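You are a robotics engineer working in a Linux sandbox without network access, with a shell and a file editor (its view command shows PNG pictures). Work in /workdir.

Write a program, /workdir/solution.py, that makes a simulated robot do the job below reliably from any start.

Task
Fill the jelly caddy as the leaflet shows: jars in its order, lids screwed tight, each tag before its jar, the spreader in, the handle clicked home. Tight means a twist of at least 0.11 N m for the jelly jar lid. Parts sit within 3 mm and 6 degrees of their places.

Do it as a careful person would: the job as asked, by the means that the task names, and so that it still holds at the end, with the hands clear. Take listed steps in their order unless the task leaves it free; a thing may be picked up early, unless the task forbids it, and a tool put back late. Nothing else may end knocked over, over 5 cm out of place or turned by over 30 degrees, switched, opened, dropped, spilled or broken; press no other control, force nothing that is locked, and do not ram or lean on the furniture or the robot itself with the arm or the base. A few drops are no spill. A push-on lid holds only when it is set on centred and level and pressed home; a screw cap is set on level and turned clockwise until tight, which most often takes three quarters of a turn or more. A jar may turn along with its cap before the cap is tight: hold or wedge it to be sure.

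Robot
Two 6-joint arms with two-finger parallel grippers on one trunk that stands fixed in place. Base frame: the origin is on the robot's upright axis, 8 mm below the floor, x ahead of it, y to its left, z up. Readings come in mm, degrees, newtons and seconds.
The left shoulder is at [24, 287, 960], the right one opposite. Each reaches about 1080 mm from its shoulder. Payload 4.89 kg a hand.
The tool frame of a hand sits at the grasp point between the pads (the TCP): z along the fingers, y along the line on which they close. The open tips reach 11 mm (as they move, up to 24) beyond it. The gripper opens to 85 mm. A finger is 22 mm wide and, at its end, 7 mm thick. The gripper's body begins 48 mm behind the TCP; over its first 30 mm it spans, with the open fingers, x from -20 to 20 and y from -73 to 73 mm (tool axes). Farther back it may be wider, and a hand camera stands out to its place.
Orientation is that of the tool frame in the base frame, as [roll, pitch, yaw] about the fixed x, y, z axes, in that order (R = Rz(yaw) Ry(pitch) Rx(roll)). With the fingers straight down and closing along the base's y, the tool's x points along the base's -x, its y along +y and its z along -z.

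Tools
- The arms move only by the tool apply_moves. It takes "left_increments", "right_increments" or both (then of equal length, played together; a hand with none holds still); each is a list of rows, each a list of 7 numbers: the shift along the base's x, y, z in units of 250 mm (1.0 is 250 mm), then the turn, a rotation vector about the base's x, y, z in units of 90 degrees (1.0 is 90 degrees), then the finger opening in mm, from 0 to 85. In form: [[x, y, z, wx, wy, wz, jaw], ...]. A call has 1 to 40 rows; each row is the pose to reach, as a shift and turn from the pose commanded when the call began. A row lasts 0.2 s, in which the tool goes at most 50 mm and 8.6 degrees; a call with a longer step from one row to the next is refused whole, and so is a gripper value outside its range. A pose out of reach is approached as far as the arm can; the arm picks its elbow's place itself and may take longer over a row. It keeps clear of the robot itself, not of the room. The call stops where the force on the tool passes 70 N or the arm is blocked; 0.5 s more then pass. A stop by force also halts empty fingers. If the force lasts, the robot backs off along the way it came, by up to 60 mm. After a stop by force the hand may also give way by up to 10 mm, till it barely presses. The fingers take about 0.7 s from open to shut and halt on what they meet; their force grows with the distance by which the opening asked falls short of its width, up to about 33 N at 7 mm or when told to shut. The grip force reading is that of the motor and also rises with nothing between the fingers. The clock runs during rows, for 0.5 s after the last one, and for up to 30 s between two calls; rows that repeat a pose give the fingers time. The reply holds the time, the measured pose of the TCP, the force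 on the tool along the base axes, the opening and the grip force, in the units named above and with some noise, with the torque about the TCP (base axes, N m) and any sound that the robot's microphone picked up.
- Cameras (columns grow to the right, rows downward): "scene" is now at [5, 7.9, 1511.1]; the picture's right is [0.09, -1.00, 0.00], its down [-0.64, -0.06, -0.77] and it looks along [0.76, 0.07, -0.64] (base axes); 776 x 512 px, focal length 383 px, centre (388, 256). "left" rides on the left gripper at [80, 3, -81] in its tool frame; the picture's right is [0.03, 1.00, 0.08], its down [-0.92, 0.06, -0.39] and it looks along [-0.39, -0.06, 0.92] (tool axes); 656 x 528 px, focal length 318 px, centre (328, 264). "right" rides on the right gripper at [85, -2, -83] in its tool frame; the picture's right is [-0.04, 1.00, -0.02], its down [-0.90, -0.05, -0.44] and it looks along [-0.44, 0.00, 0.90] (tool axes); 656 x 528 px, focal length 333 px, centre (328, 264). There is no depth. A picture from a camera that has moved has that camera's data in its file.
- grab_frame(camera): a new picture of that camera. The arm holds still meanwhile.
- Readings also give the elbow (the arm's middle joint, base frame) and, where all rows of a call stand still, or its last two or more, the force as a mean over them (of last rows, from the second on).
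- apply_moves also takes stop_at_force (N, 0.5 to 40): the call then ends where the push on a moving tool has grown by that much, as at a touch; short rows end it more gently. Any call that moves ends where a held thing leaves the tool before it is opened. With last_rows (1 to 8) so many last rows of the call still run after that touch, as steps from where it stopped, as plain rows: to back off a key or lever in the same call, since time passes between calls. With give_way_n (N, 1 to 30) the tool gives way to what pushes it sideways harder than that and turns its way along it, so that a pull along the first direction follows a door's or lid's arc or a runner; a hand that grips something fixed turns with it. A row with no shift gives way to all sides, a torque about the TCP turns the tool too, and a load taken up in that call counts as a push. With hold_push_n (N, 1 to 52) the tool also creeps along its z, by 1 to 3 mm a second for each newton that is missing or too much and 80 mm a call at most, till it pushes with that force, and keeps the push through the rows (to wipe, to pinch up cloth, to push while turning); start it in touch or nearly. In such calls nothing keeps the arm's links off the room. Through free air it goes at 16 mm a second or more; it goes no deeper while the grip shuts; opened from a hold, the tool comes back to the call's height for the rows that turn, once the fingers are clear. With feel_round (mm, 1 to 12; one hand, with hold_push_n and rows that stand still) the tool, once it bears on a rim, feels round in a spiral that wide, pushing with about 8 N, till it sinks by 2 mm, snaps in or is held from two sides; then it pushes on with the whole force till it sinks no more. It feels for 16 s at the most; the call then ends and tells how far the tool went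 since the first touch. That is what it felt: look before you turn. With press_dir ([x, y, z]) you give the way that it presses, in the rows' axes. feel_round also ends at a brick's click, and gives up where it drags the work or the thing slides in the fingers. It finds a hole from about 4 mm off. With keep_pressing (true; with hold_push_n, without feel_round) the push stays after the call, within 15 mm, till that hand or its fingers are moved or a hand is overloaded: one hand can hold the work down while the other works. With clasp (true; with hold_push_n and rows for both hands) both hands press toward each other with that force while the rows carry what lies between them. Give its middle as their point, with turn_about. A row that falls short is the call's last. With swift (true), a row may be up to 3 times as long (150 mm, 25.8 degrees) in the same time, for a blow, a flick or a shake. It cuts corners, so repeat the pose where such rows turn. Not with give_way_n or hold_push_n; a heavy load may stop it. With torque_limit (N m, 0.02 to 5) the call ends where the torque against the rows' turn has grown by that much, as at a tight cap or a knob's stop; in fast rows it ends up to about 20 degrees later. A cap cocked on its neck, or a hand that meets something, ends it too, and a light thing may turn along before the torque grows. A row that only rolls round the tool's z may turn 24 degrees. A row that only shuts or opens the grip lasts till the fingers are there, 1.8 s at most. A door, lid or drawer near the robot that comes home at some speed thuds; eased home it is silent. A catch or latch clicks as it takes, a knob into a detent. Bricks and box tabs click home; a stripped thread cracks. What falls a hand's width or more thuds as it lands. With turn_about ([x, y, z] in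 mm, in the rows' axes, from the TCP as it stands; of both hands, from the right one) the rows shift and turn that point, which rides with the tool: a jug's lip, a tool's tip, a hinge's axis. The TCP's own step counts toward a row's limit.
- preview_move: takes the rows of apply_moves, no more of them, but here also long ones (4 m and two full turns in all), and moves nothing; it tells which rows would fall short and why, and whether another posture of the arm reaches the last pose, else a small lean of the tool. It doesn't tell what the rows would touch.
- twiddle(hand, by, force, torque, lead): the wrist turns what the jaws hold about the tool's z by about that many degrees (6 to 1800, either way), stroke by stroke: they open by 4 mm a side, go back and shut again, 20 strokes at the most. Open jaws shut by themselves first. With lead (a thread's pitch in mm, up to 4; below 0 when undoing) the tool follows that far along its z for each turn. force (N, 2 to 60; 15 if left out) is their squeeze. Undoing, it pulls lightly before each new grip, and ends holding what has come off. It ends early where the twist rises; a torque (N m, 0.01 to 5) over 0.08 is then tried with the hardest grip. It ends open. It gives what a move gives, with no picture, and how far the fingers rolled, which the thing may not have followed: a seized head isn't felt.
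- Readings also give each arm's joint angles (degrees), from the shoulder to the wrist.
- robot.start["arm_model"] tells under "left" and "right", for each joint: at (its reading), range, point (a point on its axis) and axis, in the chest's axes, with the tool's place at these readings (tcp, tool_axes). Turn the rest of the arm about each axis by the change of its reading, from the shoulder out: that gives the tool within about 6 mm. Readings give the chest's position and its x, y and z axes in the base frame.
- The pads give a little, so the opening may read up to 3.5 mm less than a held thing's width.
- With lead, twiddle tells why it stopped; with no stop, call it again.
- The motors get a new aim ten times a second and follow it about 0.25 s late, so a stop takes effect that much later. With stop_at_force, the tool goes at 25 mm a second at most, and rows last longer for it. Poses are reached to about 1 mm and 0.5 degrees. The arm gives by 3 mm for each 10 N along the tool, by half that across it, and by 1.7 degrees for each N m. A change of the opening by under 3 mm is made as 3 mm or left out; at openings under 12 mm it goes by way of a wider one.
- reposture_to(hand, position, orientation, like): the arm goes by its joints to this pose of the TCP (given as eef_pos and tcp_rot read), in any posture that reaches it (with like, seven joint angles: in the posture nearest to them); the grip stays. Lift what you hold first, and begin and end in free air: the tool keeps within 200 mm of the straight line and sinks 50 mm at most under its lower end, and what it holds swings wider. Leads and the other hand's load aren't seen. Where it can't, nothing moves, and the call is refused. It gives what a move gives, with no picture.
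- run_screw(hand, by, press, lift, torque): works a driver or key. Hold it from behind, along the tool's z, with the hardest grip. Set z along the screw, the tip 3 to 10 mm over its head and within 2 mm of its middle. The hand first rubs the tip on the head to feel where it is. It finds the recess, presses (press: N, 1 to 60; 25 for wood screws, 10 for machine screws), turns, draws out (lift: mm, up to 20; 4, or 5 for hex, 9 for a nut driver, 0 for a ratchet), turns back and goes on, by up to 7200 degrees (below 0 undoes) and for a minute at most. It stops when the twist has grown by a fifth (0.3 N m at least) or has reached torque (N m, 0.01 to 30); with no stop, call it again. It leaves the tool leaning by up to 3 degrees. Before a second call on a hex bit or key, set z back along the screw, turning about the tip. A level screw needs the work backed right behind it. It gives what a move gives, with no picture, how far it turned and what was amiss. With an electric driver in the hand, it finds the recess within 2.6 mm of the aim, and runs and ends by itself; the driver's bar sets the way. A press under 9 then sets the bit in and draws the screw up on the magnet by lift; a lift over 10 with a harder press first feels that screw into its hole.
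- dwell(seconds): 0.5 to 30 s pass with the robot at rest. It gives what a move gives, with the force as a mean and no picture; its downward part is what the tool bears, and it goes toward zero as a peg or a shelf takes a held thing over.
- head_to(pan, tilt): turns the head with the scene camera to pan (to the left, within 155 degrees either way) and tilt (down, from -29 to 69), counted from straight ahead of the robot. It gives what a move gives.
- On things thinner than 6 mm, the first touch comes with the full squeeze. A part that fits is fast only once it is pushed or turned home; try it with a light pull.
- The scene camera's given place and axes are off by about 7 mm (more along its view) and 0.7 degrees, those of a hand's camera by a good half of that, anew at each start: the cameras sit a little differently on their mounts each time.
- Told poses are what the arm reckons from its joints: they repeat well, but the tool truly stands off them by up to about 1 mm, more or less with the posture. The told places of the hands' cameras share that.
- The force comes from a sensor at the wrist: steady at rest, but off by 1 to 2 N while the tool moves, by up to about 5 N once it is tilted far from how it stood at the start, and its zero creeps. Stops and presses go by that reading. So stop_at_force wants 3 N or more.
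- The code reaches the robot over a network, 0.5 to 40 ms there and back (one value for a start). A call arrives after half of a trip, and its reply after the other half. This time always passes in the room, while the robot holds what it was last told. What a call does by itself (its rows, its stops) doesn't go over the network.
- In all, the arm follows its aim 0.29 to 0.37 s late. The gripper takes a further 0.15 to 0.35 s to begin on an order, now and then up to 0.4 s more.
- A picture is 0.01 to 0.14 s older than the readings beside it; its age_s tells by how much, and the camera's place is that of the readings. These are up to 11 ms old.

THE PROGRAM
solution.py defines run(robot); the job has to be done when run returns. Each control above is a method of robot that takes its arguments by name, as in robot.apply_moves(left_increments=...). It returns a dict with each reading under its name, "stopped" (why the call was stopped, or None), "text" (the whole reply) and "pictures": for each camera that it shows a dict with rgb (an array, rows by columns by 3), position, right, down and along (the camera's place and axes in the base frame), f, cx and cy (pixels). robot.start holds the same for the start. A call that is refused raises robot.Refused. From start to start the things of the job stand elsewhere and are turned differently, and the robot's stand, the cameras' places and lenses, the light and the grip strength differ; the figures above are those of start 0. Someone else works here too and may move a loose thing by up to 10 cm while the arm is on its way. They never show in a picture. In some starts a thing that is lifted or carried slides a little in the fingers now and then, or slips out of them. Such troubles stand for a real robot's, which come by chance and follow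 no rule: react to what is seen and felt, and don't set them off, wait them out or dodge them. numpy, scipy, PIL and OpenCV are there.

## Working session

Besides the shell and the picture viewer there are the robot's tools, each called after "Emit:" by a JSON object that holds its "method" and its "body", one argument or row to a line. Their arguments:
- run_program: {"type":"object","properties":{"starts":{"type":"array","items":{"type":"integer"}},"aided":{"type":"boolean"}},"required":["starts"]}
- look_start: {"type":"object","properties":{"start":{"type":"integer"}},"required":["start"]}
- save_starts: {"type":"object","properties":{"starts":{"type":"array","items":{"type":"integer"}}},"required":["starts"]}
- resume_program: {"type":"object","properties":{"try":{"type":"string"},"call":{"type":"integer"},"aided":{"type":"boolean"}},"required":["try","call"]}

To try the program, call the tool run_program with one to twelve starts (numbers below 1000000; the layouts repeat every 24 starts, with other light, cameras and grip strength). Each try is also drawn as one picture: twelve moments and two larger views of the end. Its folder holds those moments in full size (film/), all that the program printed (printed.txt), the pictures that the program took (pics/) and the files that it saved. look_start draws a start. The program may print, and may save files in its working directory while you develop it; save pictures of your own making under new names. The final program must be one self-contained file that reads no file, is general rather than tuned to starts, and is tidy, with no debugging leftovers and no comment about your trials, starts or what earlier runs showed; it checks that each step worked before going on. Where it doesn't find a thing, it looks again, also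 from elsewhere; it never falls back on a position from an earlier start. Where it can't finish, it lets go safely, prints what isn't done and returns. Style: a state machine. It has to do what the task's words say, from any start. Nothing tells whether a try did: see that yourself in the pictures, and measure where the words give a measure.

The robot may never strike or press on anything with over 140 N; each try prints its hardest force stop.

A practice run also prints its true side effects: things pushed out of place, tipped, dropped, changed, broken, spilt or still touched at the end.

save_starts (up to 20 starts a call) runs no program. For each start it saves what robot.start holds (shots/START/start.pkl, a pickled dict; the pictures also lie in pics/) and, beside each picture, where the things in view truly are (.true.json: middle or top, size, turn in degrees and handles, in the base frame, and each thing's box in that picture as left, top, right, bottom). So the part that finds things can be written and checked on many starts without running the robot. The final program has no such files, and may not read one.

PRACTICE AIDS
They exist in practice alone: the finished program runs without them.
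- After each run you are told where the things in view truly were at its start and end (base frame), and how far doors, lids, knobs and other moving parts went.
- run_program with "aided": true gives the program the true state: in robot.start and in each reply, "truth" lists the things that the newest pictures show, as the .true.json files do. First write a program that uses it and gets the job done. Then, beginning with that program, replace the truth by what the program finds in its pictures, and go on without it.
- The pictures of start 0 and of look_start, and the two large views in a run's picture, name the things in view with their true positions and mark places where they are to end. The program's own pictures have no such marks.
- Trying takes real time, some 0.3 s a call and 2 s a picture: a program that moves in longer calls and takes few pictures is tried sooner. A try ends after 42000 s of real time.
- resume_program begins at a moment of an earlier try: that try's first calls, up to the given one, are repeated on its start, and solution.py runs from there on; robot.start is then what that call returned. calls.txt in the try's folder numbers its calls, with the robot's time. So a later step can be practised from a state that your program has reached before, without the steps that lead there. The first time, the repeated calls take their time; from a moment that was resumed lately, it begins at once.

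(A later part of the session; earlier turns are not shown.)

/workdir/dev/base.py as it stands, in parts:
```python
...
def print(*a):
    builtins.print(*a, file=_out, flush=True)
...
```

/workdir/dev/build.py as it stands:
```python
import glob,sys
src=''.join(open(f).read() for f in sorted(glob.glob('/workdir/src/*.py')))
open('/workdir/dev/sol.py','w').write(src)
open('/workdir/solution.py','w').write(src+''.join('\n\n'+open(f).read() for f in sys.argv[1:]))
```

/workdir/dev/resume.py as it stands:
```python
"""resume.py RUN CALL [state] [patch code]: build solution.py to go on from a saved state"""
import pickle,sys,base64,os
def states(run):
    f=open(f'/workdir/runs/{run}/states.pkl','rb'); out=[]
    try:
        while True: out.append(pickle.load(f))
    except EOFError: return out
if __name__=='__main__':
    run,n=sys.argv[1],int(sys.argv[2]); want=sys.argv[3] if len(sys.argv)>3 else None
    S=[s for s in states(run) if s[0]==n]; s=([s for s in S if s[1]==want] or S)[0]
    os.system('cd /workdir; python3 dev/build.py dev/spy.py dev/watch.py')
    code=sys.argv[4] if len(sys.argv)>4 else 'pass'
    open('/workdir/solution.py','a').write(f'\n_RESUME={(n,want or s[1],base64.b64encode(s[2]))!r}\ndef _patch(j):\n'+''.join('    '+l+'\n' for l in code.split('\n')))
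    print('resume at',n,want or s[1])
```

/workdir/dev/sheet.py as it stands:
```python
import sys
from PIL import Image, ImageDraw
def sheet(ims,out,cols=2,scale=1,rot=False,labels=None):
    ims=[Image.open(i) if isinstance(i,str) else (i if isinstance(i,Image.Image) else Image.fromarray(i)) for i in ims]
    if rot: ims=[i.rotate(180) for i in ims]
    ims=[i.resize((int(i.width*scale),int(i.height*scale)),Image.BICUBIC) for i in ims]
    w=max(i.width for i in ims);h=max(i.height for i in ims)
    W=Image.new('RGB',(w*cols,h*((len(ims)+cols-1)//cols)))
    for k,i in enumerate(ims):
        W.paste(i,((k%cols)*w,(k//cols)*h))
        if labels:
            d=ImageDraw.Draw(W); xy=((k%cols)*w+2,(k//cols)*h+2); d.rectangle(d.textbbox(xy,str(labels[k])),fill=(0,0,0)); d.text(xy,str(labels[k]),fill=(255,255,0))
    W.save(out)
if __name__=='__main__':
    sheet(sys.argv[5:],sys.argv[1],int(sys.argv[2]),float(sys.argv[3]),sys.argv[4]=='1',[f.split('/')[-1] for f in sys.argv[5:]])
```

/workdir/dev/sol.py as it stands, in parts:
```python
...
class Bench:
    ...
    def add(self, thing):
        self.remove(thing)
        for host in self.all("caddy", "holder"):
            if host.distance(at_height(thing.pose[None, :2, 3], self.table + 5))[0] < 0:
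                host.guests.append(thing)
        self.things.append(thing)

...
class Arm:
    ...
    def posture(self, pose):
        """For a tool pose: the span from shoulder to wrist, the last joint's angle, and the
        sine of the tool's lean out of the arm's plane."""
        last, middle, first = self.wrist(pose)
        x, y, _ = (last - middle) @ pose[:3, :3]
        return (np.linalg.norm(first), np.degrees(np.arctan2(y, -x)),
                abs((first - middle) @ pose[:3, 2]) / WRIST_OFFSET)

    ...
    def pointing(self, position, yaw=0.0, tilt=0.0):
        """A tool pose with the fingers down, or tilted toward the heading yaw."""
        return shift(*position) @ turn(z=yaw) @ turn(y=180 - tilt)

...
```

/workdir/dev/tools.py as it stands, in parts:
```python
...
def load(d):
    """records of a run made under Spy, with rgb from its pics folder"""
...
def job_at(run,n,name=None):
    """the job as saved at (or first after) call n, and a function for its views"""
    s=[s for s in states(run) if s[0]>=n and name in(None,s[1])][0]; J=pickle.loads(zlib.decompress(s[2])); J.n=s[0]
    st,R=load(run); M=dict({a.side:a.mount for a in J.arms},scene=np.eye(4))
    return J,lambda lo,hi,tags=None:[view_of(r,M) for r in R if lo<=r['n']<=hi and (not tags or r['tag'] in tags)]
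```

Emit:
{"method": "run_program", "body": {
  "starts": [12,13,14,15,16,17]
}}

```text
start 12: the program ran to its end; ended at 1750 s after 649 calls; force stops 0; side effects: none; picture: runs/023_start12/film.png
truly, at the start (base frame, mm): jelly caddy middle [857.0, 40.0, 745.0], turned -82.0 degrees; grape jelly jar middle [723.0, 226.0, 766.0], turned 130.0 degrees; grape tag middle [828.0, -286.0, 758.0], turned 81.0 degrees; cherry jelly jar middle [998.0, 373.0, 766.0], turned 88.0 degrees; cherry tag middle [776.0, -338.0, 758.0], turned 81.0 degrees; peach jelly jar middle [732.0, 338.0, 766.0], turned -8.0 degrees; peach tag middle [784.0, -280.0, 758.0], turned -99.0 degrees; lemon jelly jar middle [937.0, 510.0, 766.0], turned -15.0 degrees; lemon tag middle [793.0, -222.0, 758.0], turned -99.0 degrees; mint jelly jar middle [809.0, 475.0, 766.0], turned 114.0 degrees; mint tag middle [837.0, -228.0, 758.0], turned 81.0 degrees; wooden spreader middle [819.0, -344.0, 785.0], turned 81.0 degrees; jelly jar lid middle [1004.0, -244.0, 741.0], turned -169.0 degrees; jelly jar lid middle [683.0, -13.0, 741.0], turned -83.0 degrees; jelly jar lid middle [727.0, -120.0, 741.0], turned 25.0 degrees; jelly jar lid middle [722.0, 143.0, 741.0], turned 75.0 degrees
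truly, at the end (base frame, mm): jelly caddy middle [859.0, 39.0, 745.0], turned -82.0 degrees; grape jelly jar middle [844.0, 171.0, 774.0], turned 95.0 degrees; grape tag middle [802.0, 165.0, 760.0], turned -82.0 degrees; cherry jelly jar middle [853.0, 105.0, 774.0], turned -25.0 degrees; cherry tag middle [811.0, 100.0, 760.0], turned 98.0 degrees; peach jelly jar middle [861.0, 39.0, 774.0], turned -25.0 degrees; peach tag middle [820.0, 33.0, 760.0], turned -82.0 degrees; lemon jelly jar middle [870.0, -27.0, 774.0], turned -85.0 degrees; lemon tag middle [829.0, -33.0, 760.0], turned 98.0 degrees; mint jelly jar middle [879.0, -93.0, 774.0], turned 155.0 degrees; mint tag middle [837.0, -98.0, 760.0], turned -82.0 degrees; wooden spreader middle [912.0, -54.0, 787.0], turned -82.0 degrees; jelly jar lid middle [870.0, -27.0, 802.0], turned 116.0 degrees; jelly jar lid middle [853.0, 105.0, 802.0], turned 165.0 degrees; jelly jar lid middle [879.0, -93.0, 802.0], turned 37.0 degrees; jelly jar lid middle [844.0, 171.0, 802.0], turned 11.0 degrees
The leaflet shows: grape, cherry, peach, lemon, mint
CARRY: the grape tag could not be lifted: stopped in row 7 (right hand): the held thing left the tool; the commanded pose is now the measured one
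Tightened the grape lid to 0.17 N m.
Tightened the cherry lid to 0.18 N m.
Tightened the mint lid to 0.18 N m.
Tightened the peach lid to 0.17 N m.
Tightened the lemon lid to 0.19 N m.
The handle clicked home.
The caddy is filled.

start 13: the program ran to its end; ended at 3472 s after 1354 calls; force stops 0; side effects: none; picture: runs/023_start13/film.png
truly, at the start (base frame, mm): jelly caddy middle [889.0, 87.0, 729.0], turned -83.0 degrees; grape jelly jar middle [733.0, 106.0, 749.0], turned -173.0 degrees; grape tag middle [813.0, -208.0, 741.0], turned 101.0 degrees; cherry jelly jar middle [947.0, 298.0, 749.0], turned -157.0 degrees; cherry tag middle [824.0, -263.0, 741.0], turned -79.0 degrees; peach jelly jar middle [845.0, 432.0, 749.0], turned -127.0 degrees; peach tag middle [835.0, -317.0, 741.0], turned 101.0 degrees; lemon jelly jar middle [711.0, 257.0, 749.0], turned -104.0 degrees; lemon tag middle [865.0, -254.0, 741.0], turned -79.0 degrees; mint jelly jar middle [1041.0, 561.0, 749.0], turned 91.0 degrees; mint tag middle [854.0, -200.0, 741.0], turned 101.0 degrees; wooden spreader middle [876.0, -309.0, 767.0], turned 101.0 degrees; jelly jar lid middle [1017.0, -191.0, 725.0], turned 60.0 degrees; jelly jar lid middle [747.0, -319.0, 725.0], turned 130.0 degrees; jelly jar lid middle [744.0, -199.0, 725.0], turned 47.0 degrees; jelly jar lid middle [857.0, 562.0, 725.0], turned 29.0 degrees
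truly, at the end (base frame, mm): jelly caddy middle [890.0, 87.0, 729.0], turned -83.0 degrees; grape jelly jar middle [877.0, 212.0, 756.0], turned -145.0 degrees; grape tag middle [837.0, 207.0, 743.0], turned -83.0 degrees; cherry jelly jar middle [885.0, 150.0, 756.0], turned -145.0 degrees; cherry tag middle [846.0, 145.0, 743.0], turned 98.0 degrees; peach jelly jar middle [893.0, 87.0, 756.0], turned -145.0 degrees; peach tag middle [854.0, 82.0, 743.0], turned 97.0 degrees; lemon jelly jar middle [901.0, 24.0, 756.0], turned 158.0 degrees; lemon tag middle [862.0, 20.0, 743.0], turned -83.0 degrees; mint jelly jar middle [909.0, -38.0, 756.0], turned 98.0 degrees; mint tag middle [870.0, -43.0, 743.0], turned -83.0 degrees; wooden spreader middle [876.0, -309.0, 767.0], turned 101.0 degrees; jelly jar lid middle [893.0, 87.0, 783.0], turned 23.0 degrees; jelly jar lid middle [747.0, -319.0, 725.0], turned 130.0 degrees; jelly jar lid middle [744.0, -199.0, 725.0], turned 47.0 degrees; jelly jar lid middle [885.0, 150.0, 783.0], turned -44.0 degrees
The leaflet shows: grape, cherry, peach, lemon, mint
GRASP: the fingers missed the mint jar
GRASP: the fingers missed the mint jar
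Tightened the grape lid to 0.18 N m.
Tightened the cherry lid to 0.17 N m.
Tightened the peach lid to 0.17 N m.
CHOOSE: no grasp brings the lemon lid to its seat
CHOOSE: no grasp brings the lemon lid to its seat
CHOOSE: no grasp brings the lemon lid to its seat
CHOOSE: no grasp brings the lemon lid to its seat
CHOOSE: no grasp brings the lemon lid to its seat
CHOOSE: no grasp brings the lemon lid to its seat
CHOOSE: no grasp brings the lemon lid to its seat
CHOOSE: no grasp brings the lemon lid to its seat
CHOOSE: no grasp brings the lemon lid to its seat
CHOOSE: no grasp brings the lemon lid to its seat
CHOOSE: no grasp brings the lemon lid to its seat
CHOOSE: no grasp brings the lemon lid to its seat
CHOOSE: no grasp brings the lemon lid to its seat
CHOOSE: no grasp brings the lemon lid to its seat
CHOOSE: no grasp brings the lemon lid to its seat
Not done: the lemon lid, the mint lid, the spreader, the handle

start 14: the program ran to its end; ended at 1758 s after 695 calls; force stops 0; side effects: none; picture: runs/023_start14/film.png
truly, at the start (base frame, mm): jelly caddy middle [685.0, -136.0, 727.0], turned 68.0 degrees; grape jelly jar middle [988.0, 253.0, 747.0], turned 65.0 degrees; grape tag middle [684.0, -504.0, 740.0], turned -100.0 degrees; cherry jelly jar middle [899.0, -1.0, 747.0], turned -78.0 degrees; cherry tag middle [641.0, -496.0, 740.0], turned 80.0 degrees; peach jelly jar middle [769.0, 203.0, 747.0], turned 125.0 degrees; peach tag middle [650.0, -439.0, 740.0], turned 80.0 degrees; lemon jelly jar middle [730.0, 153.0, 747.0], turned -45.0 degrees; lemon tag middle [694.0, -446.0, 740.0], turned -100.0 degrees; mint jelly jar middle [921.0, 122.0, 747.0], turned -162.0 degrees; mint tag middle [631.0, -554.0, 740.0],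 turned 80.0 degrees; wooden spreader middle [674.0, -561.0, 767.0], turned 80.0 degrees; jelly jar lid middle [794.0, -271.0, 722.0], turned -139.0 degrees; jelly jar lid middle [779.0, -555.0, 722.0], turned -23.0 degrees; jelly jar lid middle [884.0, -111.0, 722.0], turned 10.0 degrees; jelly jar lid middle [1001.0, 60.0, 722.0], turned 46.0 degrees
truly, at the end (base frame, mm): jelly caddy middle [686.0, -135.0, 727.0], turned 68.0 degrees; grape jelly jar middle [634.0, -256.0, 755.0], turned 65.0 degrees; grape tag middle [673.0, -272.0, 742.0], turned -112.0 degrees; cherry jelly jar middle [659.0, -195.0, 755.0], turned -115.0 degrees; cherry tag middle [698.0, -211.0, 742.0], turned 67.0 degrees; peach jelly jar middle [684.0, -134.0, 755.0], turned 65.0 degrees; peach tag middle [722.0, -150.0, 742.0], turned 68.0 degrees; lemon jelly jar middle [709.0, -72.0, 755.0], turned 5.0 degrees; lemon tag middle [748.0, -88.0, 742.0], turned -112.0 degrees; mint jelly jar middle [733.0, -11.0, 755.0], turned -175.0 degrees; mint tag middle [772.0, -27.0, 742.0], turned 68.0 degrees; wooden spreader middle [686.0, -27.0, 769.0], turned -112.0 degrees; jelly jar lid middle [634.0, -256.0, 784.0], turned -107.0 degrees; jelly jar lid middle [659.0, -195.0, 784.0], turned 83.0 degrees; jelly jar lid middle [733.0, -11.0, 784.0], turned 37.0 degrees; jelly jar lid middle [684.0, -134.0, 784.0], turned 29.0 degrees
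The leaflet shows: grape, cherry, peach, lemon, mint
Tightened the grape lid to 0.18 N m.
Tightened the cherry lid to 0.17 N m.
Tightened the lemon lid to 0.18 N m.
GRASP: the fingers missed the lid
Tightened the mint lid to 0.18 N m.
Tightened the peach lid to 0.18 N m.
The handle clicked home.
The caddy is filled.

start 15: the program ran to its end; ended at 1938 s after 725 calls; force stops 0; side effects: none; picture: runs/023_start15/film.png
truly, at the start (base frame, mm): jelly caddy middle [784.0, 121.0, 739.0], turned 93.0 degrees; grape jelly jar middle [659.0, 88.0, 759.0], turned 116.0 degrees; grape tag middle [781.0, -212.0, 752.0], turned -99.0 degrees; cherry jelly jar middle [680.0, 285.0, 759.0], turned 145.0 degrees; cherry tag middle [747.0, -146.0, 752.0], turned 81.0 degrees; peach jelly jar middle [779.0, 431.0, 759.0], turned 120.0 degrees; peach tag middle [791.0, -153.0, 752.0], turned 81.0 degrees; lemon jelly jar middle [888.0, 468.0, 759.0], turned 97.0 degrees; lemon tag middle [728.0, -263.0, 752.0], turned -99.0 degrees; mint jelly jar middle [781.0, 541.0, 759.0], turned -147.0 degrees; mint tag middle [737.0, -205.0, 752.0], turned 81.0 degrees; wooden spreader middle [772.0, -270.0, 779.0], turned 81.0 degrees; jelly jar lid middle [652.0, -21.0, 734.0], turned -20.0 degrees; jelly jar lid middle [845.0, -324.0, 734.0], turned 116.0 degrees; jelly jar lid middle [980.0, -238.0, 734.0], turned -146.0 degrees; jelly jar lid middle [898.0, 358.0, 734.0], turned -64.0 degrees
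truly, at the end (base frame, mm): jelly caddy middle [785.0, 121.0, 739.0], turned 93.0 degrees; grape jelly jar middle [788.0, -13.0, 767.0], turned 90.0 degrees; cherry jelly jar middle [785.0, 54.0, 767.0], turned 90.0 degrees; cherry tag middle [828.0, 56.0, 754.0], turned 93.0 degrees; peach jelly jar middle [782.0, 121.0, 767.0], turned 90.0 degrees; peach tag middle [825.0, 123.0, 754.0], turned 92.0 degrees; lemon jelly jar middle [779.0, 188.0, 767.0], turned 30.0 degrees; lemon tag middle [821.0, 190.0, 754.0], turned -88.0 degrees; mint jelly jar middle [776.0, 256.0, 767.0], turned -150.0 degrees; mint tag middle [819.0, 258.0, 754.0], turned -88.0 degrees; wooden spreader middle [739.0, 220.0, 781.0], turned 93.0 degrees; jelly jar lid middle [785.0, 54.0, 797.0], turned -74.0 degrees; jelly jar lid middle [788.0, -13.0, 797.0], turned 24.0 degrees; jelly jar lid middle [779.0, 188.0, 797.0], turned 119.0 degrees; jelly jar lid middle [776.0, 256.0, 796.0], turned -120.0 degrees; jelly jar lid middle [782.0, 121.0, 796.0], turned -91.0 degrees
The leaflet shows: grape, cherry, peach, lemon, mint
GRASP: the fingers missed the mint jar
Tightened the cherry lid to 0.17 N m.
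Tightened the mint lid to 0.17 N m.
Tightened the grape lid to 0.17 N m.
GRASP: the fingers missed the lid
Tightened the peach lid to 0.17 N m.
Tightened the lemon lid to 0.18 N m.
The handle clicked home.
The caddy is filled.

start 16: the program ran to its end; ended at 3645 s after 1369 calls; force stops 0; side effects: none; picture: runs/023_start16/film.png
truly, at the start (base frame, mm): jelly caddy middle [710.0, 229.0, 728.0], turned -86.0 degrees; grape jelly jar middle [876.0, 419.0, 748.0], turned 33.0 degrees; grape tag middle [785.0, -56.0, 741.0], turned -40.0 degrees; cherry jelly jar middle [489.0, 593.0, 748.0], turned 39.0 degrees; cherry tag middle [758.0, -88.0, 741.0], turned -40.0 degrees; peach jelly jar middle [539.0, 262.0, 748.0], turned -33.0 degrees; peach tag middle [715.0, -52.0, 741.0], turned 140.0 degrees; lemon jelly jar middle [725.0, 596.0, 748.0], turned 86.0 degrees; lemon tag middle [802.0, -124.0, 741.0], turned 140.0 degrees; mint jelly jar middle [481.0, 501.0, 748.0], turned -62.0 degrees; mint tag middle [742.0, -19.0, 741.0], turned 140.0 degrees; wooden spreader middle [829.0, -92.0, 767.0], turned 140.0 degrees; jelly jar lid middle [564.0, 192.0, 724.0], turned -23.0 degrees; jelly jar lid middle [584.0, 47.0, 724.0], turned 107.0 degrees; jelly jar lid middle [907.0, 172.0, 724.0], turned -13.0 degrees; jelly jar lid middle [606.0, 664.0, 724.0], turned 111.0 degrees
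truly, at the end (base frame, mm): jelly caddy middle [712.0, 232.0, 728.0], turned -86.0 degrees; grape jelly jar middle [706.0, 360.0, 756.0], turned -26.0 degrees; grape tag middle [666.0, 358.0, 743.0], turned 94.0 degrees; cherry jelly jar middle [715.0, 233.0, 756.0], turned -89.0 degrees; cherry tag middle [670.0, 293.0, 743.0], turned -86.0 degrees; peach jelly jar middle [719.0, 169.0, 756.0], turned -89.0 degrees; peach tag middle [675.0, 230.0, 743.0], turned -86.0 degrees; lemon jelly jar middle [724.0, 105.0, 756.0], turned 31.0 degrees; lemon tag middle [678.0, 166.0, 743.0], turned 94.0 degrees; mint jelly jar middle [711.0, 297.0, 756.0], turned -89.0 degrees; mint tag middle [683.0, 102.0, 743.0], turned -86.0 degrees; wooden spreader middle [829.0, -92.0, 767.0], turned 140.0 degrees; jelly jar lid middle [711.0, 297.0, 783.0], turned -37.0 degrees; jelly jar lid middle [719.0, 169.0, 783.0], turned 133.0 degrees; jelly jar lid middle [715.0, 233.0, 783.0], turned 131.0 degrees; jelly jar lid middle [691.0, 135.0, 758.0], turned 81.0 degrees
The leaflet shows: grape, cherry, peach, lemon, mint
Tightened the lemon lid to 0.18 N m.
Tightened the cherry lid to 0.17 N m.
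SCREW: the lid slipped out of the fingers
Tightened the mint lid to 0.18 N m.
Tightened the peach lid to 0.19 N m.
CHOOSE: no grasp brings the grape lid to its seat
CHOOSE: no grasp brings the grape lid to its seat
CHOOSE: no grasp brings the grape lid to its seat
CHOOSE: no grasp brings the grape lid to its seat
CHOOSE: no grasp brings the grape lid to its seat
CHOOSE: no grasp brings the grape lid to its seat
CHOOSE: no grasp brings the grape lid to its seat
CHOOSE: no grasp brings the grape lid to its seat
CHOOSE: no grasp brings the grape lid to its seat
CHOOSE: no grasp brings the grape lid to its seat
CHOOSE: no grasp brings the grape lid to its seat
CHOOSE: no grasp brings the grape lid to its seat
CHOOSE: no grasp brings the grape lid to its seat
CHOOSE: no grasp brings the grape lid to its seat
CHOOSE: no grasp brings the grape lid to its seat
CHOOSE: no grasp brings the grape lid to its seat
Not done: the grape lid, the spreader, the handle

start 17: the program ran to its end; ended at 1915 s after 718 calls; force stops 0; side effects: none; picture: runs/023_start17/film.png
truly, at the start (base frame, mm): jelly caddy middle [801.0, -109.0, 732.0], turned -91.0 degrees; grape jelly jar middle [609.0, 250.0, 752.0], turned 46.0 degrees; grape tag middle [799.0, -419.0, 745.0], turned -90.0 degrees; cherry jelly jar middle [793.0, 362.0, 752.0], turned 63.0 degrees; cherry tag middle [798.0, -476.0, 745.0], turned 90.0 degrees; peach jelly jar middle [870.0, 159.0, 752.0], turned 27.0 degrees; peach tag middle [842.0, -361.0, 745.0], turned -90.0 degrees; lemon jelly jar middle [634.0, -72.0, 752.0], turned -149.0 degrees; lemon tag middle [842.0, -419.0, 745.0], turned -90.0 degrees; mint jelly jar middle [995.0, 289.0, 752.0], turned -71.0 degrees; mint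 tag middle [799.0, -361.0, 745.0], turned -90.0 degrees; wooden spreader middle [842.0, -476.0, 771.0], turned 90.0 degrees; jelly jar lid middle [977.0, -5.0, 727.0], turned 19.0 degrees; jelly jar lid middle [670.0, -259.0, 727.0], turned -13.0 degrees; jelly jar lid middle [622.0, -159.0, 727.0], turned 70.0 degrees; jelly jar lid middle [763.0, 185.0, 727.0], turned -13.0 degrees
truly, at the end (base frame, mm): jelly caddy middle [801.0, -109.0, 732.0], turned -91.0 degrees; grape jelly jar middle [807.0, 22.0, 760.0], turned 26.0 degrees; grape tag middle [766.0, 23.0, 746.0], turned -92.0 degrees; cherry jelly jar middle [806.0, -44.0, 760.0], turned -33.0 degrees; cherry tag middle [764.0, -42.0, 746.0], turned 89.0 degrees; peach jelly jar middle [804.0, -109.0, 760.0], turned -94.0 degrees; peach tag middle [763.0, -108.0, 746.0], turned -91.0 degrees; lemon jelly jar middle [803.0, -174.0, 760.0], turned -153.0 degrees; lemon tag middle [762.0, -173.0, 746.0], turned 89.0 degrees; mint jelly jar middle [802.0, -239.0, 760.0], turned -153.0 degrees; mint tag middle [760.0, -239.0, 746.0], turned 89.0 degrees; wooden spreader middle [840.0, -208.0, 773.0], turned -91.0 degrees; jelly jar lid middle [804.0, -109.0, 788.0], turned 29.0 degrees; jelly jar lid middle [802.0, -239.0, 788.0], turned -41.0 degrees; jelly jar lid middle [803.0, -174.0, 788.0], turned 41.0 degrees; jelly jar lid middle [806.0, -44.0, 788.0], turned -81.0 degrees
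The leaflet shows: grape, cherry, peach, lemon, mint
APPROACH: the mint jar is no longer where it was
Tightened the mint lid to 0.17 N m.
Tightened the grape lid to 0.18 N m.
Tightened the lemon lid to 0.17 N m.
Tightened the cherry lid to 0.17 N m.
Tightened the peach lid to 0.18 N m.
The handle clicked home.
The caddy is filled.
```

View /workdir/runs/023_start13/film.png

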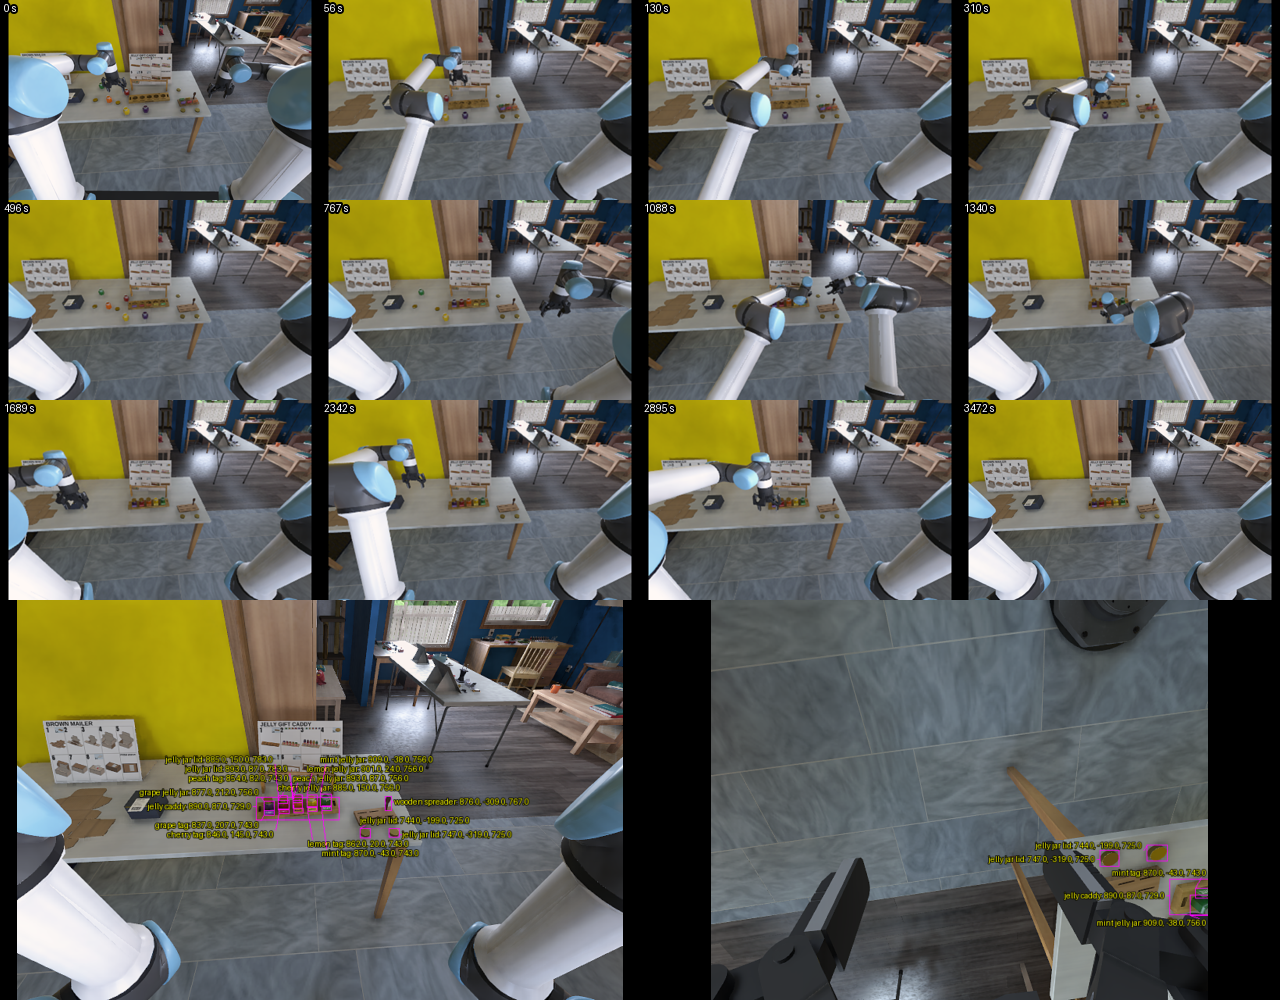

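```bash
cd /workdir && ls runs/023_start16/pics | head -70 | tr '\n' ' '; cat runs/023_start16/pics/$(ls runs/023_start16/pics | grep json | sed -n 20p); cat dev/spy.py
```

```text
000_left.json 000_left.png 000_right.json 000_right.png 000_scene.json 000_scene.png 005_scene.json 005_scene.png 008_right.json 008_right.png 010_right.json 010_right.png 013_right.json 013_right.png 016_right.json 016_right.png 018_right.json 018_right.png 021_right.json 021_right.png 025_left.json 025_left.png 028_left.json 028_left.png 031_left.json 031_left.png 033_left.json 033_left.png 036_left.json 036_left.png 038_left.json 038_left.png 043_right.json 043_right.png 047_left.json 047_left.png 050_left.json 050_left.png 052_left.json 052_left.png 054_left.json 054_left.png 057_left.json 057_left.png 059_left.json 059_left.png 062_left.json 062_left.png 064_left.json 064_left.png 066_left.json 066_left.png 070_right.json 070_right.png 072_right.json 072_right.png 074_right.json 074_right.png 077_right.json 077_right.png 079_right.json 079_right.png 081_right.json 081_right.png 084_right.json 084_right.png 086_right.json 086_right.png 089_right.json 089_right.png {"position": [678.3, 132.1, 1083.4], "right": [-0.0174, 0.9985, -0.0507], "down": [0.9476, 0.0326, 0.3178], "along": [0.319, -0.0424, -0.9468], "f": 304.6, "cx": 328.0, "cy": 264.0, "age_s": 0.048}import pickle as _pk, builtins as _bi, time as _tm
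_out = open('out.txt', 'w')
np.set_printoptions(precision=2, suppress=True, linewidth=200)
def log(*a): _bi.print(*a, file=_out, flush=True)
class Spy:
    def __init__(s, robot):
        s.robot, s.start, s.n, s.last, s.pics, s.tag = robot, robot.start, 0, robot.start, [], ''
        s.Refused = robot.Refused; s.truth = robot.start.get('truth')
        s.f = open('pics.pkl', 'wb'); _pk.dump(s.slim(robot.start), s.f)
    def slim(s, r):
        r = dict(r); r['pictures'] = {c: {k: v for k, v in p.items() if k != 'rgb'} for c, p in (r.get('pictures') or {}).items()}; return r
    def __getattr__(s, name):
        def call(**kw):
            s.n += 1
            r = getattr(s.robot, name)(**kw)
            if name == 'grab_frame':
                s.truth = r.get('truth')
                q = s.slim(r); q.update(side=kw['camera'], n=s.n, tag=s.tag, read={k: v for k, v in s.last.items() if k not in ('truth', 'pictures', 'text')})
                _pk.dump(q, s.f); s.f.flush()
            elif 'time' in r: s.last = r
            return r
        return call
```

```bash
cd /workdir/dev && export OMP_NUM_THREADS=1 && cat moved.py | head -20; python3 moved.py 2>&1 | tail -30 | cut -c1-170; cat > x.py <<'E'
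from tools import *
import json
J,_=job_at('022_start99',230,'choose')
for p in ((893,87,783),(901,24,783),(909,-38,783)):
    print(p,[round(a.posture(a.pointing(np.add(p,(0,0,20+28))))[0],1) for a in J.arms])
for f in sorted(glob.glob('../runs/023_start16/pics/*.json'),key=lambda p:int(p.split('/')[-1].split('_')[0]))[80:112]:
    d=json.load(open(f)); print(f.split('/')[-1][:-5],np.round(d['position']),end='; ')
E
python3 x.py
```

```text
"""moved.py RUN... : when did hosts move"""
from tools import *
for run in sys.argv[2:]:
    st,R=load(run); last={}
    for r in R:
        for t in r['truth'] or []:
            if any(k in t['name'] for k in sys.argv[1].split(',')):
                p=np.r_[t['centre'],t['yaw']]
                if t['name'] in last and np.abs(p-last[t['name']][1])[:2].max()>2.5: print(run,t['name'],last[t['name']][0],'->',r['n'],r['tag'],p-last[t['name']][1])
                last[t['name']]=(r['n'],r['tag']),p
(893, 87, 783) [np.float64(873.3), np.float64(795.2)]
(901, 24, 783) [np.float64(849.2), np.float64(827.7)]
(909, -38, 783) [np.float64(829.1), np.float64(862.8)]
298_left [827. 418. 931.]; 305_left [675. 408. 902.]; 307_right [430. 198. 845.]; 315_left [680. 399. 938.]; 318_left [ 522.  105. 1108.]; 320_left [510.  74. 890.]; 326_left [649. 201. 919.]; 328_right [ 561. -104.  897.]; 352_left [732.  89. 949.]; 355_left [ 509.  241. 1108.]; 357_left [487. 194. 890.]; 363_left [657. 351. 917.]; 365_right [490.  73. 898.]; 387_left [740. 222. 950.]; 390_left [ 536.  382. 1108.]; 392_left [528. 665. 891.]; 399_left [668. 158. 918.]; 401_right [ 500. -119.  898.]; 417_left [ 436.  178. 1082.]; 419_left [ 664.  177. 1087.]; 421_left [ 685.  177. 1044.]; 423_left [ 950.  101. 1100.]; 425_left [ 938.  469. 1094.]; 427_left [ 704.  497. 1044.]; 429_left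 [ 664.  497. 1088.]; 431_left [ 436.  497. 1081.]; 433_left [ 631.  212. 1010.]; 436_left [ 735.  123. 1010.]; 438_left [ 763.  246. 1011.]; 440_left [641. 418. 969.]; 442_left [468. 146. 955.]; 444_left [ 601.  206. 1032.]; 
```

```bash
cd /workdir/dev && export OMP_NUM_THREADS=1 && python3 moved.py "jelly caddy" $(ls ../runs | grep -E "^01[0-9]_" ) 2>&1 | tail -12 | cut -c1-150; cat > x.py <<'E'
from tools import *
import json
F=sorted(glob.glob('../runs/023_start16/pics/*.json'),key=lambda p:int(p.split('/')[-1].split('_')[0]))
for f in F[120:175]:
    d=json.load(open(f))
    if d['position'][2]<960: print(f.split('/')[-1][:-5],np.round(d['position']).astype(int),end='; ')
print(len(F)); import os; os.system('grep -n grab_frame ../runs/023_start16/calls.txt | sed -n 96,101p')
ims=[np.array(Image.open(f'../runs/023_start16/pics/{n}.png').convert('RGB'))[::-1,::-1].copy() for n in ('392_left','399_left','401_right','442_left')]
sheet(ims,'/workdir/v/a.png',2)
E
python3 x.py
```

```text
Traceback (most recent call last):
  File "/workdir/dev/moved.py", line 4, in <module>
    st,R=load(run); last={}
         ~~~~^^^^^
  File "/workdir/dev/tools.py", line 28, in load
    f=open(d+'/pics.pkl','rb'); start=pickle.load(f); R=[]
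FileNotFoundError: [Errno 2] No such file or directory: '/workdir/runs/010_start0/pics.pkl'
371:371 1030.1 s grab_frame
373:373 1032.5 s grab_frame
375:375 1034.5 s grab_frame
377:377 1040.5 s grab_frame
379:379 1043.5 s grab_frame
381:381 1048.8 s grab_frame
472_right [468 146 949]; 480_left [717 710 891]; 487_left [671 162 918]; 489_right [ 503 -116  897]; 512_left [731  28 949]; 516_left [958 256 876]; 524_left [482 186 841]; 529_left [466 191 874]; 533_left [527 222 891]; 539_left [662 289 918]; 541_right [495  13 897]; 564_left [734 159 949]; 560
```

View /workdir/v/a.png

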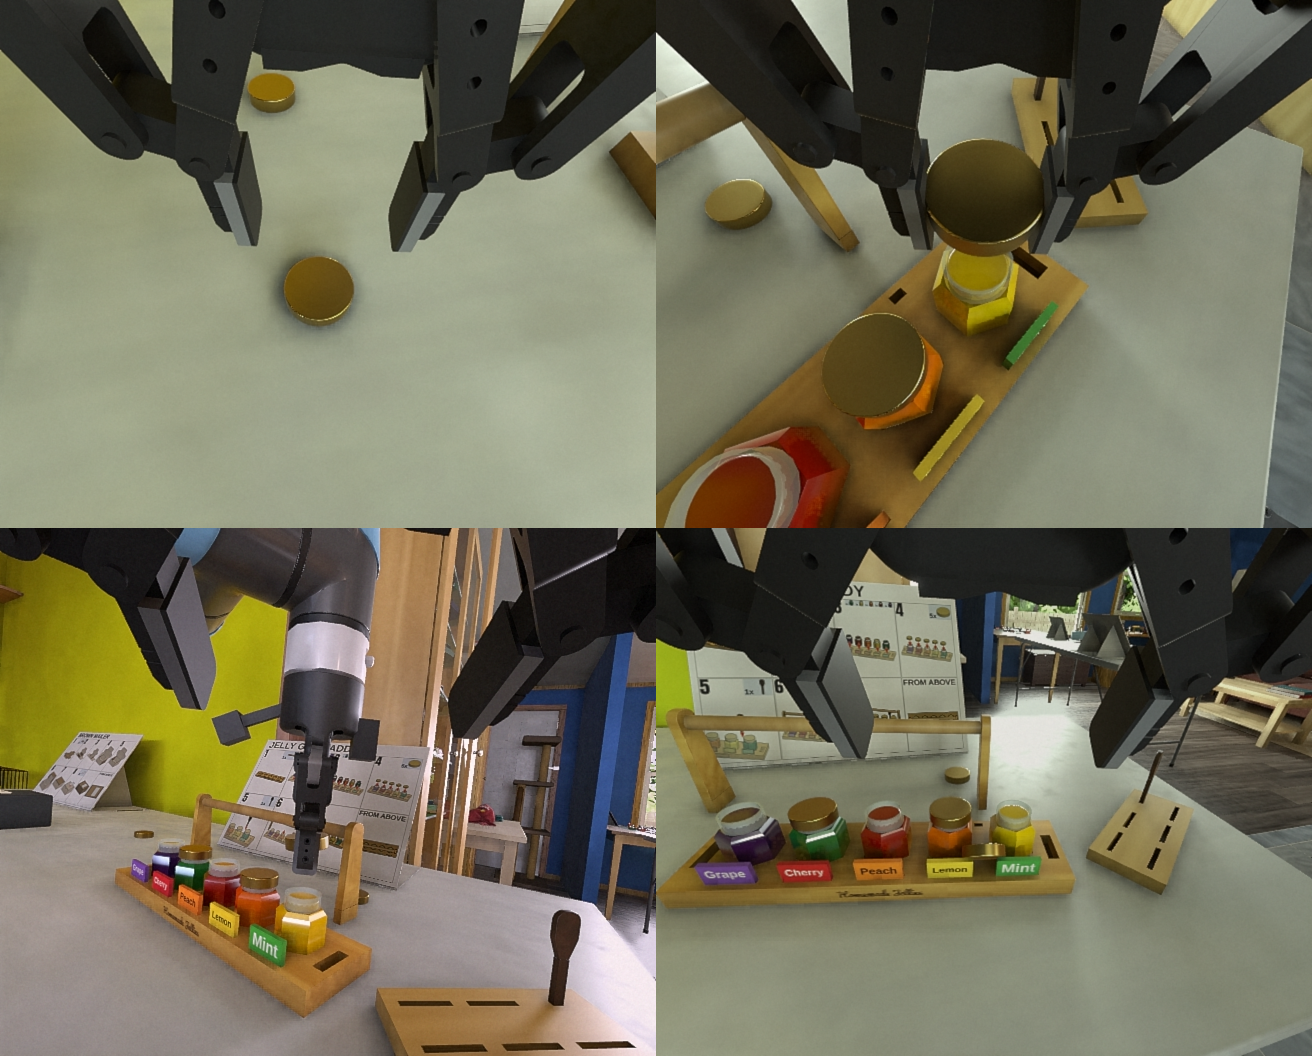

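```bash
cd /workdir && export OMP_NUM_THREADS=1 && sed -n 400,417p runs/023_start16/calls.txt | tr '\n' ';'; cd dev; python3 moved.py "jelly caddy" $(cd ../runs; ls */states.pkl | cut -d/ -f1) 2>&1 | tail -12 | cut -c1-150; cd ..; python3 dev/build.py dev/spy.py dev/watch.py
```

```text
400 1089.2 s grab_frame;401 1091.6 s apply_moves;402 1091.6 s grab_frame;403 1093.6 s apply_moves;404 1093.7 s grab_frame;405 1099.7 s apply_moves;406 1099.7 s grab_frame;407 1102.7 s apply_moves;408 1102.7 s grab_frame;409 1107.9 s apply_moves;410 1107.9 s grab_frame;411 1109.9 s apply_moves;412 1109.9 s grab_frame;413 1112.3 s apply_moves;414 1112.3 s grab_frame;415 1116.5 s apply_moves;416 1116.5 s grab_frame;417 1120.9 s apply_moves;011_start4 jelly caddy (423, 'align') -> 484 let_go [6. 6. 0. 1.]
015_start79 jelly caddy (261, 'approach') -> 274 survey [  2. -15.   0.   0.]
019_start81 jelly caddy (153, 'align') -> 162 let_go [-2.  3.  0.  0.]
```

Emit:
{"method": "run_program", "body": {
  "starts": [13,15,16],
  "aided": true
}}

```text
start 13: the program ran to its end; ended at 1417 s after 544 calls; force stops 0; side effects: none; picture: runs/024_start13/film.png
truly, at the start (base frame, mm): jelly caddy middle [889.0, 87.0, 729.0], turned -83.0 degrees; grape jelly jar middle [733.0, 106.0, 749.0], turned -173.0 degrees; grape tag middle [813.0, -208.0, 741.0], turned 101.0 degrees; cherry jelly jar middle [947.0, 298.0, 749.0], turned -157.0 degrees; cherry tag middle [824.0, -263.0, 741.0], turned -79.0 degrees; peach jelly jar middle [845.0, 432.0, 749.0], turned -127.0 degrees; peach tag middle [835.0, -317.0, 741.0], turned 101.0 degrees; lemon jelly jar middle [711.0, 257.0, 749.0], turned -104.0 degrees; lemon tag middle [865.0, -254.0, 741.0], turned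 -79.0 degrees; mint jelly jar middle [1041.0, 561.0, 749.0], turned 91.0 degrees; mint tag middle [854.0, -200.0, 741.0], turned 101.0 degrees; wooden spreader middle [876.0, -309.0, 767.0], turned 101.0 degrees; jelly jar lid middle [1017.0, -191.0, 725.0], turned 60.0 degrees; jelly jar lid middle [747.0, -319.0, 725.0], turned 130.0 degrees; jelly jar lid middle [744.0, -199.0, 725.0], turned 47.0 degrees; jelly jar lid middle [857.0, 562.0, 725.0], turned 29.0 degrees
truly, at the end (base frame, mm): jelly caddy middle [890.0, 87.0, 729.0], turned -83.0 degrees; grape jelly jar middle [876.0, 212.0, 756.0], turned 155.0 degrees; grape tag middle [837.0, 207.0, 743.0], turned -83.0 degrees; cherry jelly jar middle [884.0, 150.0, 756.0], turned -145.0 degrees; cherry tag middle [845.0, 144.0, 743.0], turned 98.0 degrees; peach jelly jar middle [893.0, 87.0, 756.0], turned 155.0 degrees; peach tag middle [853.0, 82.0, 743.0], turned 97.0 degrees; lemon jelly jar middle [901.0, 25.0, 756.0], turned -143.0 degrees; lemon tag middle [861.0, 20.0, 743.0], turned -83.0 degrees; mint jelly jar middle [909.0, -38.0, 756.0], turned 37.0 degrees; mint tag middle [869.0, -43.0, 743.0], turned -83.0 degrees; wooden spreader middle [876.0, -309.0, 767.0], turned 101.0 degrees; jelly jar lid middle [893.0, 87.0, 783.0], turned -11.0 degrees; jelly jar lid middle [747.0, -319.0, 725.0], turned 130.0 degrees; jelly jar lid middle [744.0, -199.0, 725.0], turned 47.0 degrees; jelly jar lid middle [884.0, 150.0, 783.0], turned -44.0 degrees
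The leaflet shows: grape, cherry, peach, lemon, mint
Tightened the grape lid to 0.18 N m.
Tightened the cherry lid to 0.17 N m.
Tightened the peach lid to 0.17 N m.
CHOOSE: no grasp brings the lemon lid to its seat
CHOOSE: no grasp brings the lemon lid to its seat
CHOOSE: no grasp brings the lemon lid to its seat
Not done: the lemon lid, the mint lid, the spreader, the handle

start 15: the program ran to its end; ended at 1190 s after 455 calls; force stops 0; side effects: none; picture: runs/024_start15/film.png
truly, at the start (base frame, mm): jelly caddy middle [784.0, 121.0, 739.0], turned 93.0 degrees; grape jelly jar middle [659.0, 88.0, 759.0], turned 116.0 degrees; grape tag middle [781.0, -212.0, 752.0], turned -99.0 degrees; cherry jelly jar middle [680.0, 285.0, 759.0], turned 145.0 degrees; cherry tag middle [747.0, -146.0, 752.0], turned 81.0 degrees; peach jelly jar middle [779.0, 431.0, 759.0], turned 120.0 degrees; peach tag middle [791.0, -153.0, 752.0], turned 81.0 degrees; lemon jelly jar middle [888.0, 468.0, 759.0], turned 97.0 degrees; lemon tag middle [728.0, -263.0, 752.0], turned -99.0 degrees; mint jelly jar middle [781.0, 541.0, 759.0], turned -147.0 degrees; mint tag middle [737.0, -205.0, 752.0], turned 81.0 degrees; wooden spreader middle [772.0, -270.0, 779.0], turned 81.0 degrees; jelly jar lid middle [652.0, -21.0, 734.0], turned -20.0 degrees; jelly jar lid middle [845.0, -324.0, 734.0], turned 116.0 degrees; jelly jar lid middle [980.0, -238.0, 734.0], turned -146.0 degrees; jelly jar lid middle [898.0, 358.0, 734.0], turned -64.0 degrees
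truly, at the end (base frame, mm): jelly caddy middle [784.0, 123.0, 739.0], turned 93.0 degrees; grape jelly jar middle [788.0, -12.0, 767.0], turned 93.0 degrees; cherry jelly jar middle [680.0, 285.0, 759.0], turned 145.0 degrees; cherry tag middle [827.0, 58.0, 754.0], turned 93.0 degrees; peach jelly jar middle [781.0, 122.0, 767.0], turned 92.0 degrees; lemon jelly jar middle [888.0, 468.0, 759.0], turned 97.0 degrees; lemon tag middle [821.0, 191.0, 760.0], turned -87.0 degrees; mint jelly jar middle [781.0, 540.0, 759.0], turned -146.0 degrees; mint tag middle [818.0, 259.0, 754.0], turned -88.0 degrees; wooden spreader middle [772.0, -270.0, 779.0], turned 81.0 degrees; jelly jar lid middle [652.0, -21.0, 734.0], turned -20.0 degrees; jelly jar lid middle [845.0, -324.0, 734.0], turned 116.0 degrees; jelly jar lid middle [980.0, -238.0, 734.0], turned -146.0 degrees; jelly jar lid middle [898.0, 358.0, 734.0], turned -64.0 degrees; jelly jar lid middle [976.0, 270.0, 734.0], turned -12.0 degrees; caddy handle middle [920.0, -64.0, 795.0], turned -104.0 degrees
The leaflet shows: grape, cherry, peach, lemon, mint
CARRY: the left arm did not arrive: stopped in row 10 (left hand): the held thing left the tool; the commanded pose is now the measured one
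SURVEY: not all found: tag
GRASP: the fingers missed the mint jar
SURVEY: not all found: tag
SURVEY: not all found: tag
Not done: the lemon tag, the cherry jar, the lemon jar, the mint jar, the grape lid, the cherry lid, the peach lid, the lemon lid, the mint lid, the spreader, the handle

start 16: the program ran to its end; ended at 1008 s after 373 calls; force stops 0; side effects: none; picture: runs/024_start16/film.png
truly, at the start (base frame, mm): jelly caddy middle [710.0, 229.0, 728.0], turned -86.0 degrees; grape jelly jar middle [876.0, 419.0, 748.0], turned 33.0 degrees; grape tag middle [785.0, -56.0, 741.0], turned -40.0 degrees; cherry jelly jar middle [489.0, 593.0, 748.0], turned 39.0 degrees; cherry tag middle [758.0, -88.0, 741.0], turned -40.0 degrees; peach jelly jar middle [539.0, 262.0, 748.0], turned -33.0 degrees; peach tag middle [715.0, -52.0, 741.0], turned 140.0 degrees; lemon jelly jar middle [725.0, 596.0, 748.0], turned 86.0 degrees; lemon tag middle [802.0, -124.0, 741.0], turned 140.0 degrees; mint jelly jar middle [481.0, 501.0, 748.0], turned -62.0 degrees; mint tag middle [742.0, -19.0, 741.0], turned 140.0 degrees; wooden spreader middle [829.0, -92.0, 767.0], turned 140.0 degrees; jelly jar lid middle [564.0, 192.0, 724.0], turned -23.0 degrees; jelly jar lid middle [584.0, 47.0, 724.0], turned 107.0 degrees; jelly jar lid middle [907.0, 172.0, 724.0], turned -13.0 degrees; jelly jar lid middle [606.0, 664.0, 724.0], turned 111.0 degrees
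truly, at the end (base frame, mm): jelly caddy middle [710.0, 229.0, 728.0], turned -87.0 degrees; grape jelly jar middle [876.0, 419.0, 748.0], turned 33.0 degrees; grape tag middle [665.0, 355.0, 743.0], turned 94.0 degrees; cherry jelly jar middle [489.0, 593.0, 748.0], turned 39.0 degrees; cherry tag middle [668.0, 291.0, 743.0], turned -86.0 degrees; peach jelly jar middle [539.0, 262.0, 748.0], turned -33.0 degrees; peach tag middle [672.0, 227.0, 743.0], turned -87.0 degrees; lemon jelly jar middle [720.0, 101.0, 756.0], turned 33.0 degrees; lemon tag middle [676.0, 163.0, 743.0], turned 93.0 degrees; mint jelly jar middle [504.0, 443.0, 748.0], turned -67.0 degrees; mint tag middle [680.0, 99.0, 743.0], turned -87.0 degrees; wooden spreader middle [826.0, -96.0, 767.0], turned 140.0 degrees; jelly jar lid middle [564.0, 192.0, 724.0], turned -23.0 degrees; jelly jar lid middle [584.0, 47.0, 724.0], turned 107.0 degrees; jelly jar lid middle [907.0, 172.0, 724.0], turned -13.0 degrees; jelly jar lid middle [606.0, 664.0, 724.0], turned 111.0 degrees
The leaflet shows: grape, cherry, peach, lemon, mint
CARRY: the left arm did not arrive: stopped in row 8 (left hand): the held thing left the tool; the commanded pose is now the measured one
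SURVEY: not all found: jar
SURVEY: not all found: jar
SURVEY: not all found: jar
Not done: the grape jar, the cherry jar, the peach jar, the lemon jar, the grape lid, the cherry lid, the peach lid, the lemon lid, the mint lid, the spreader, the handle
```

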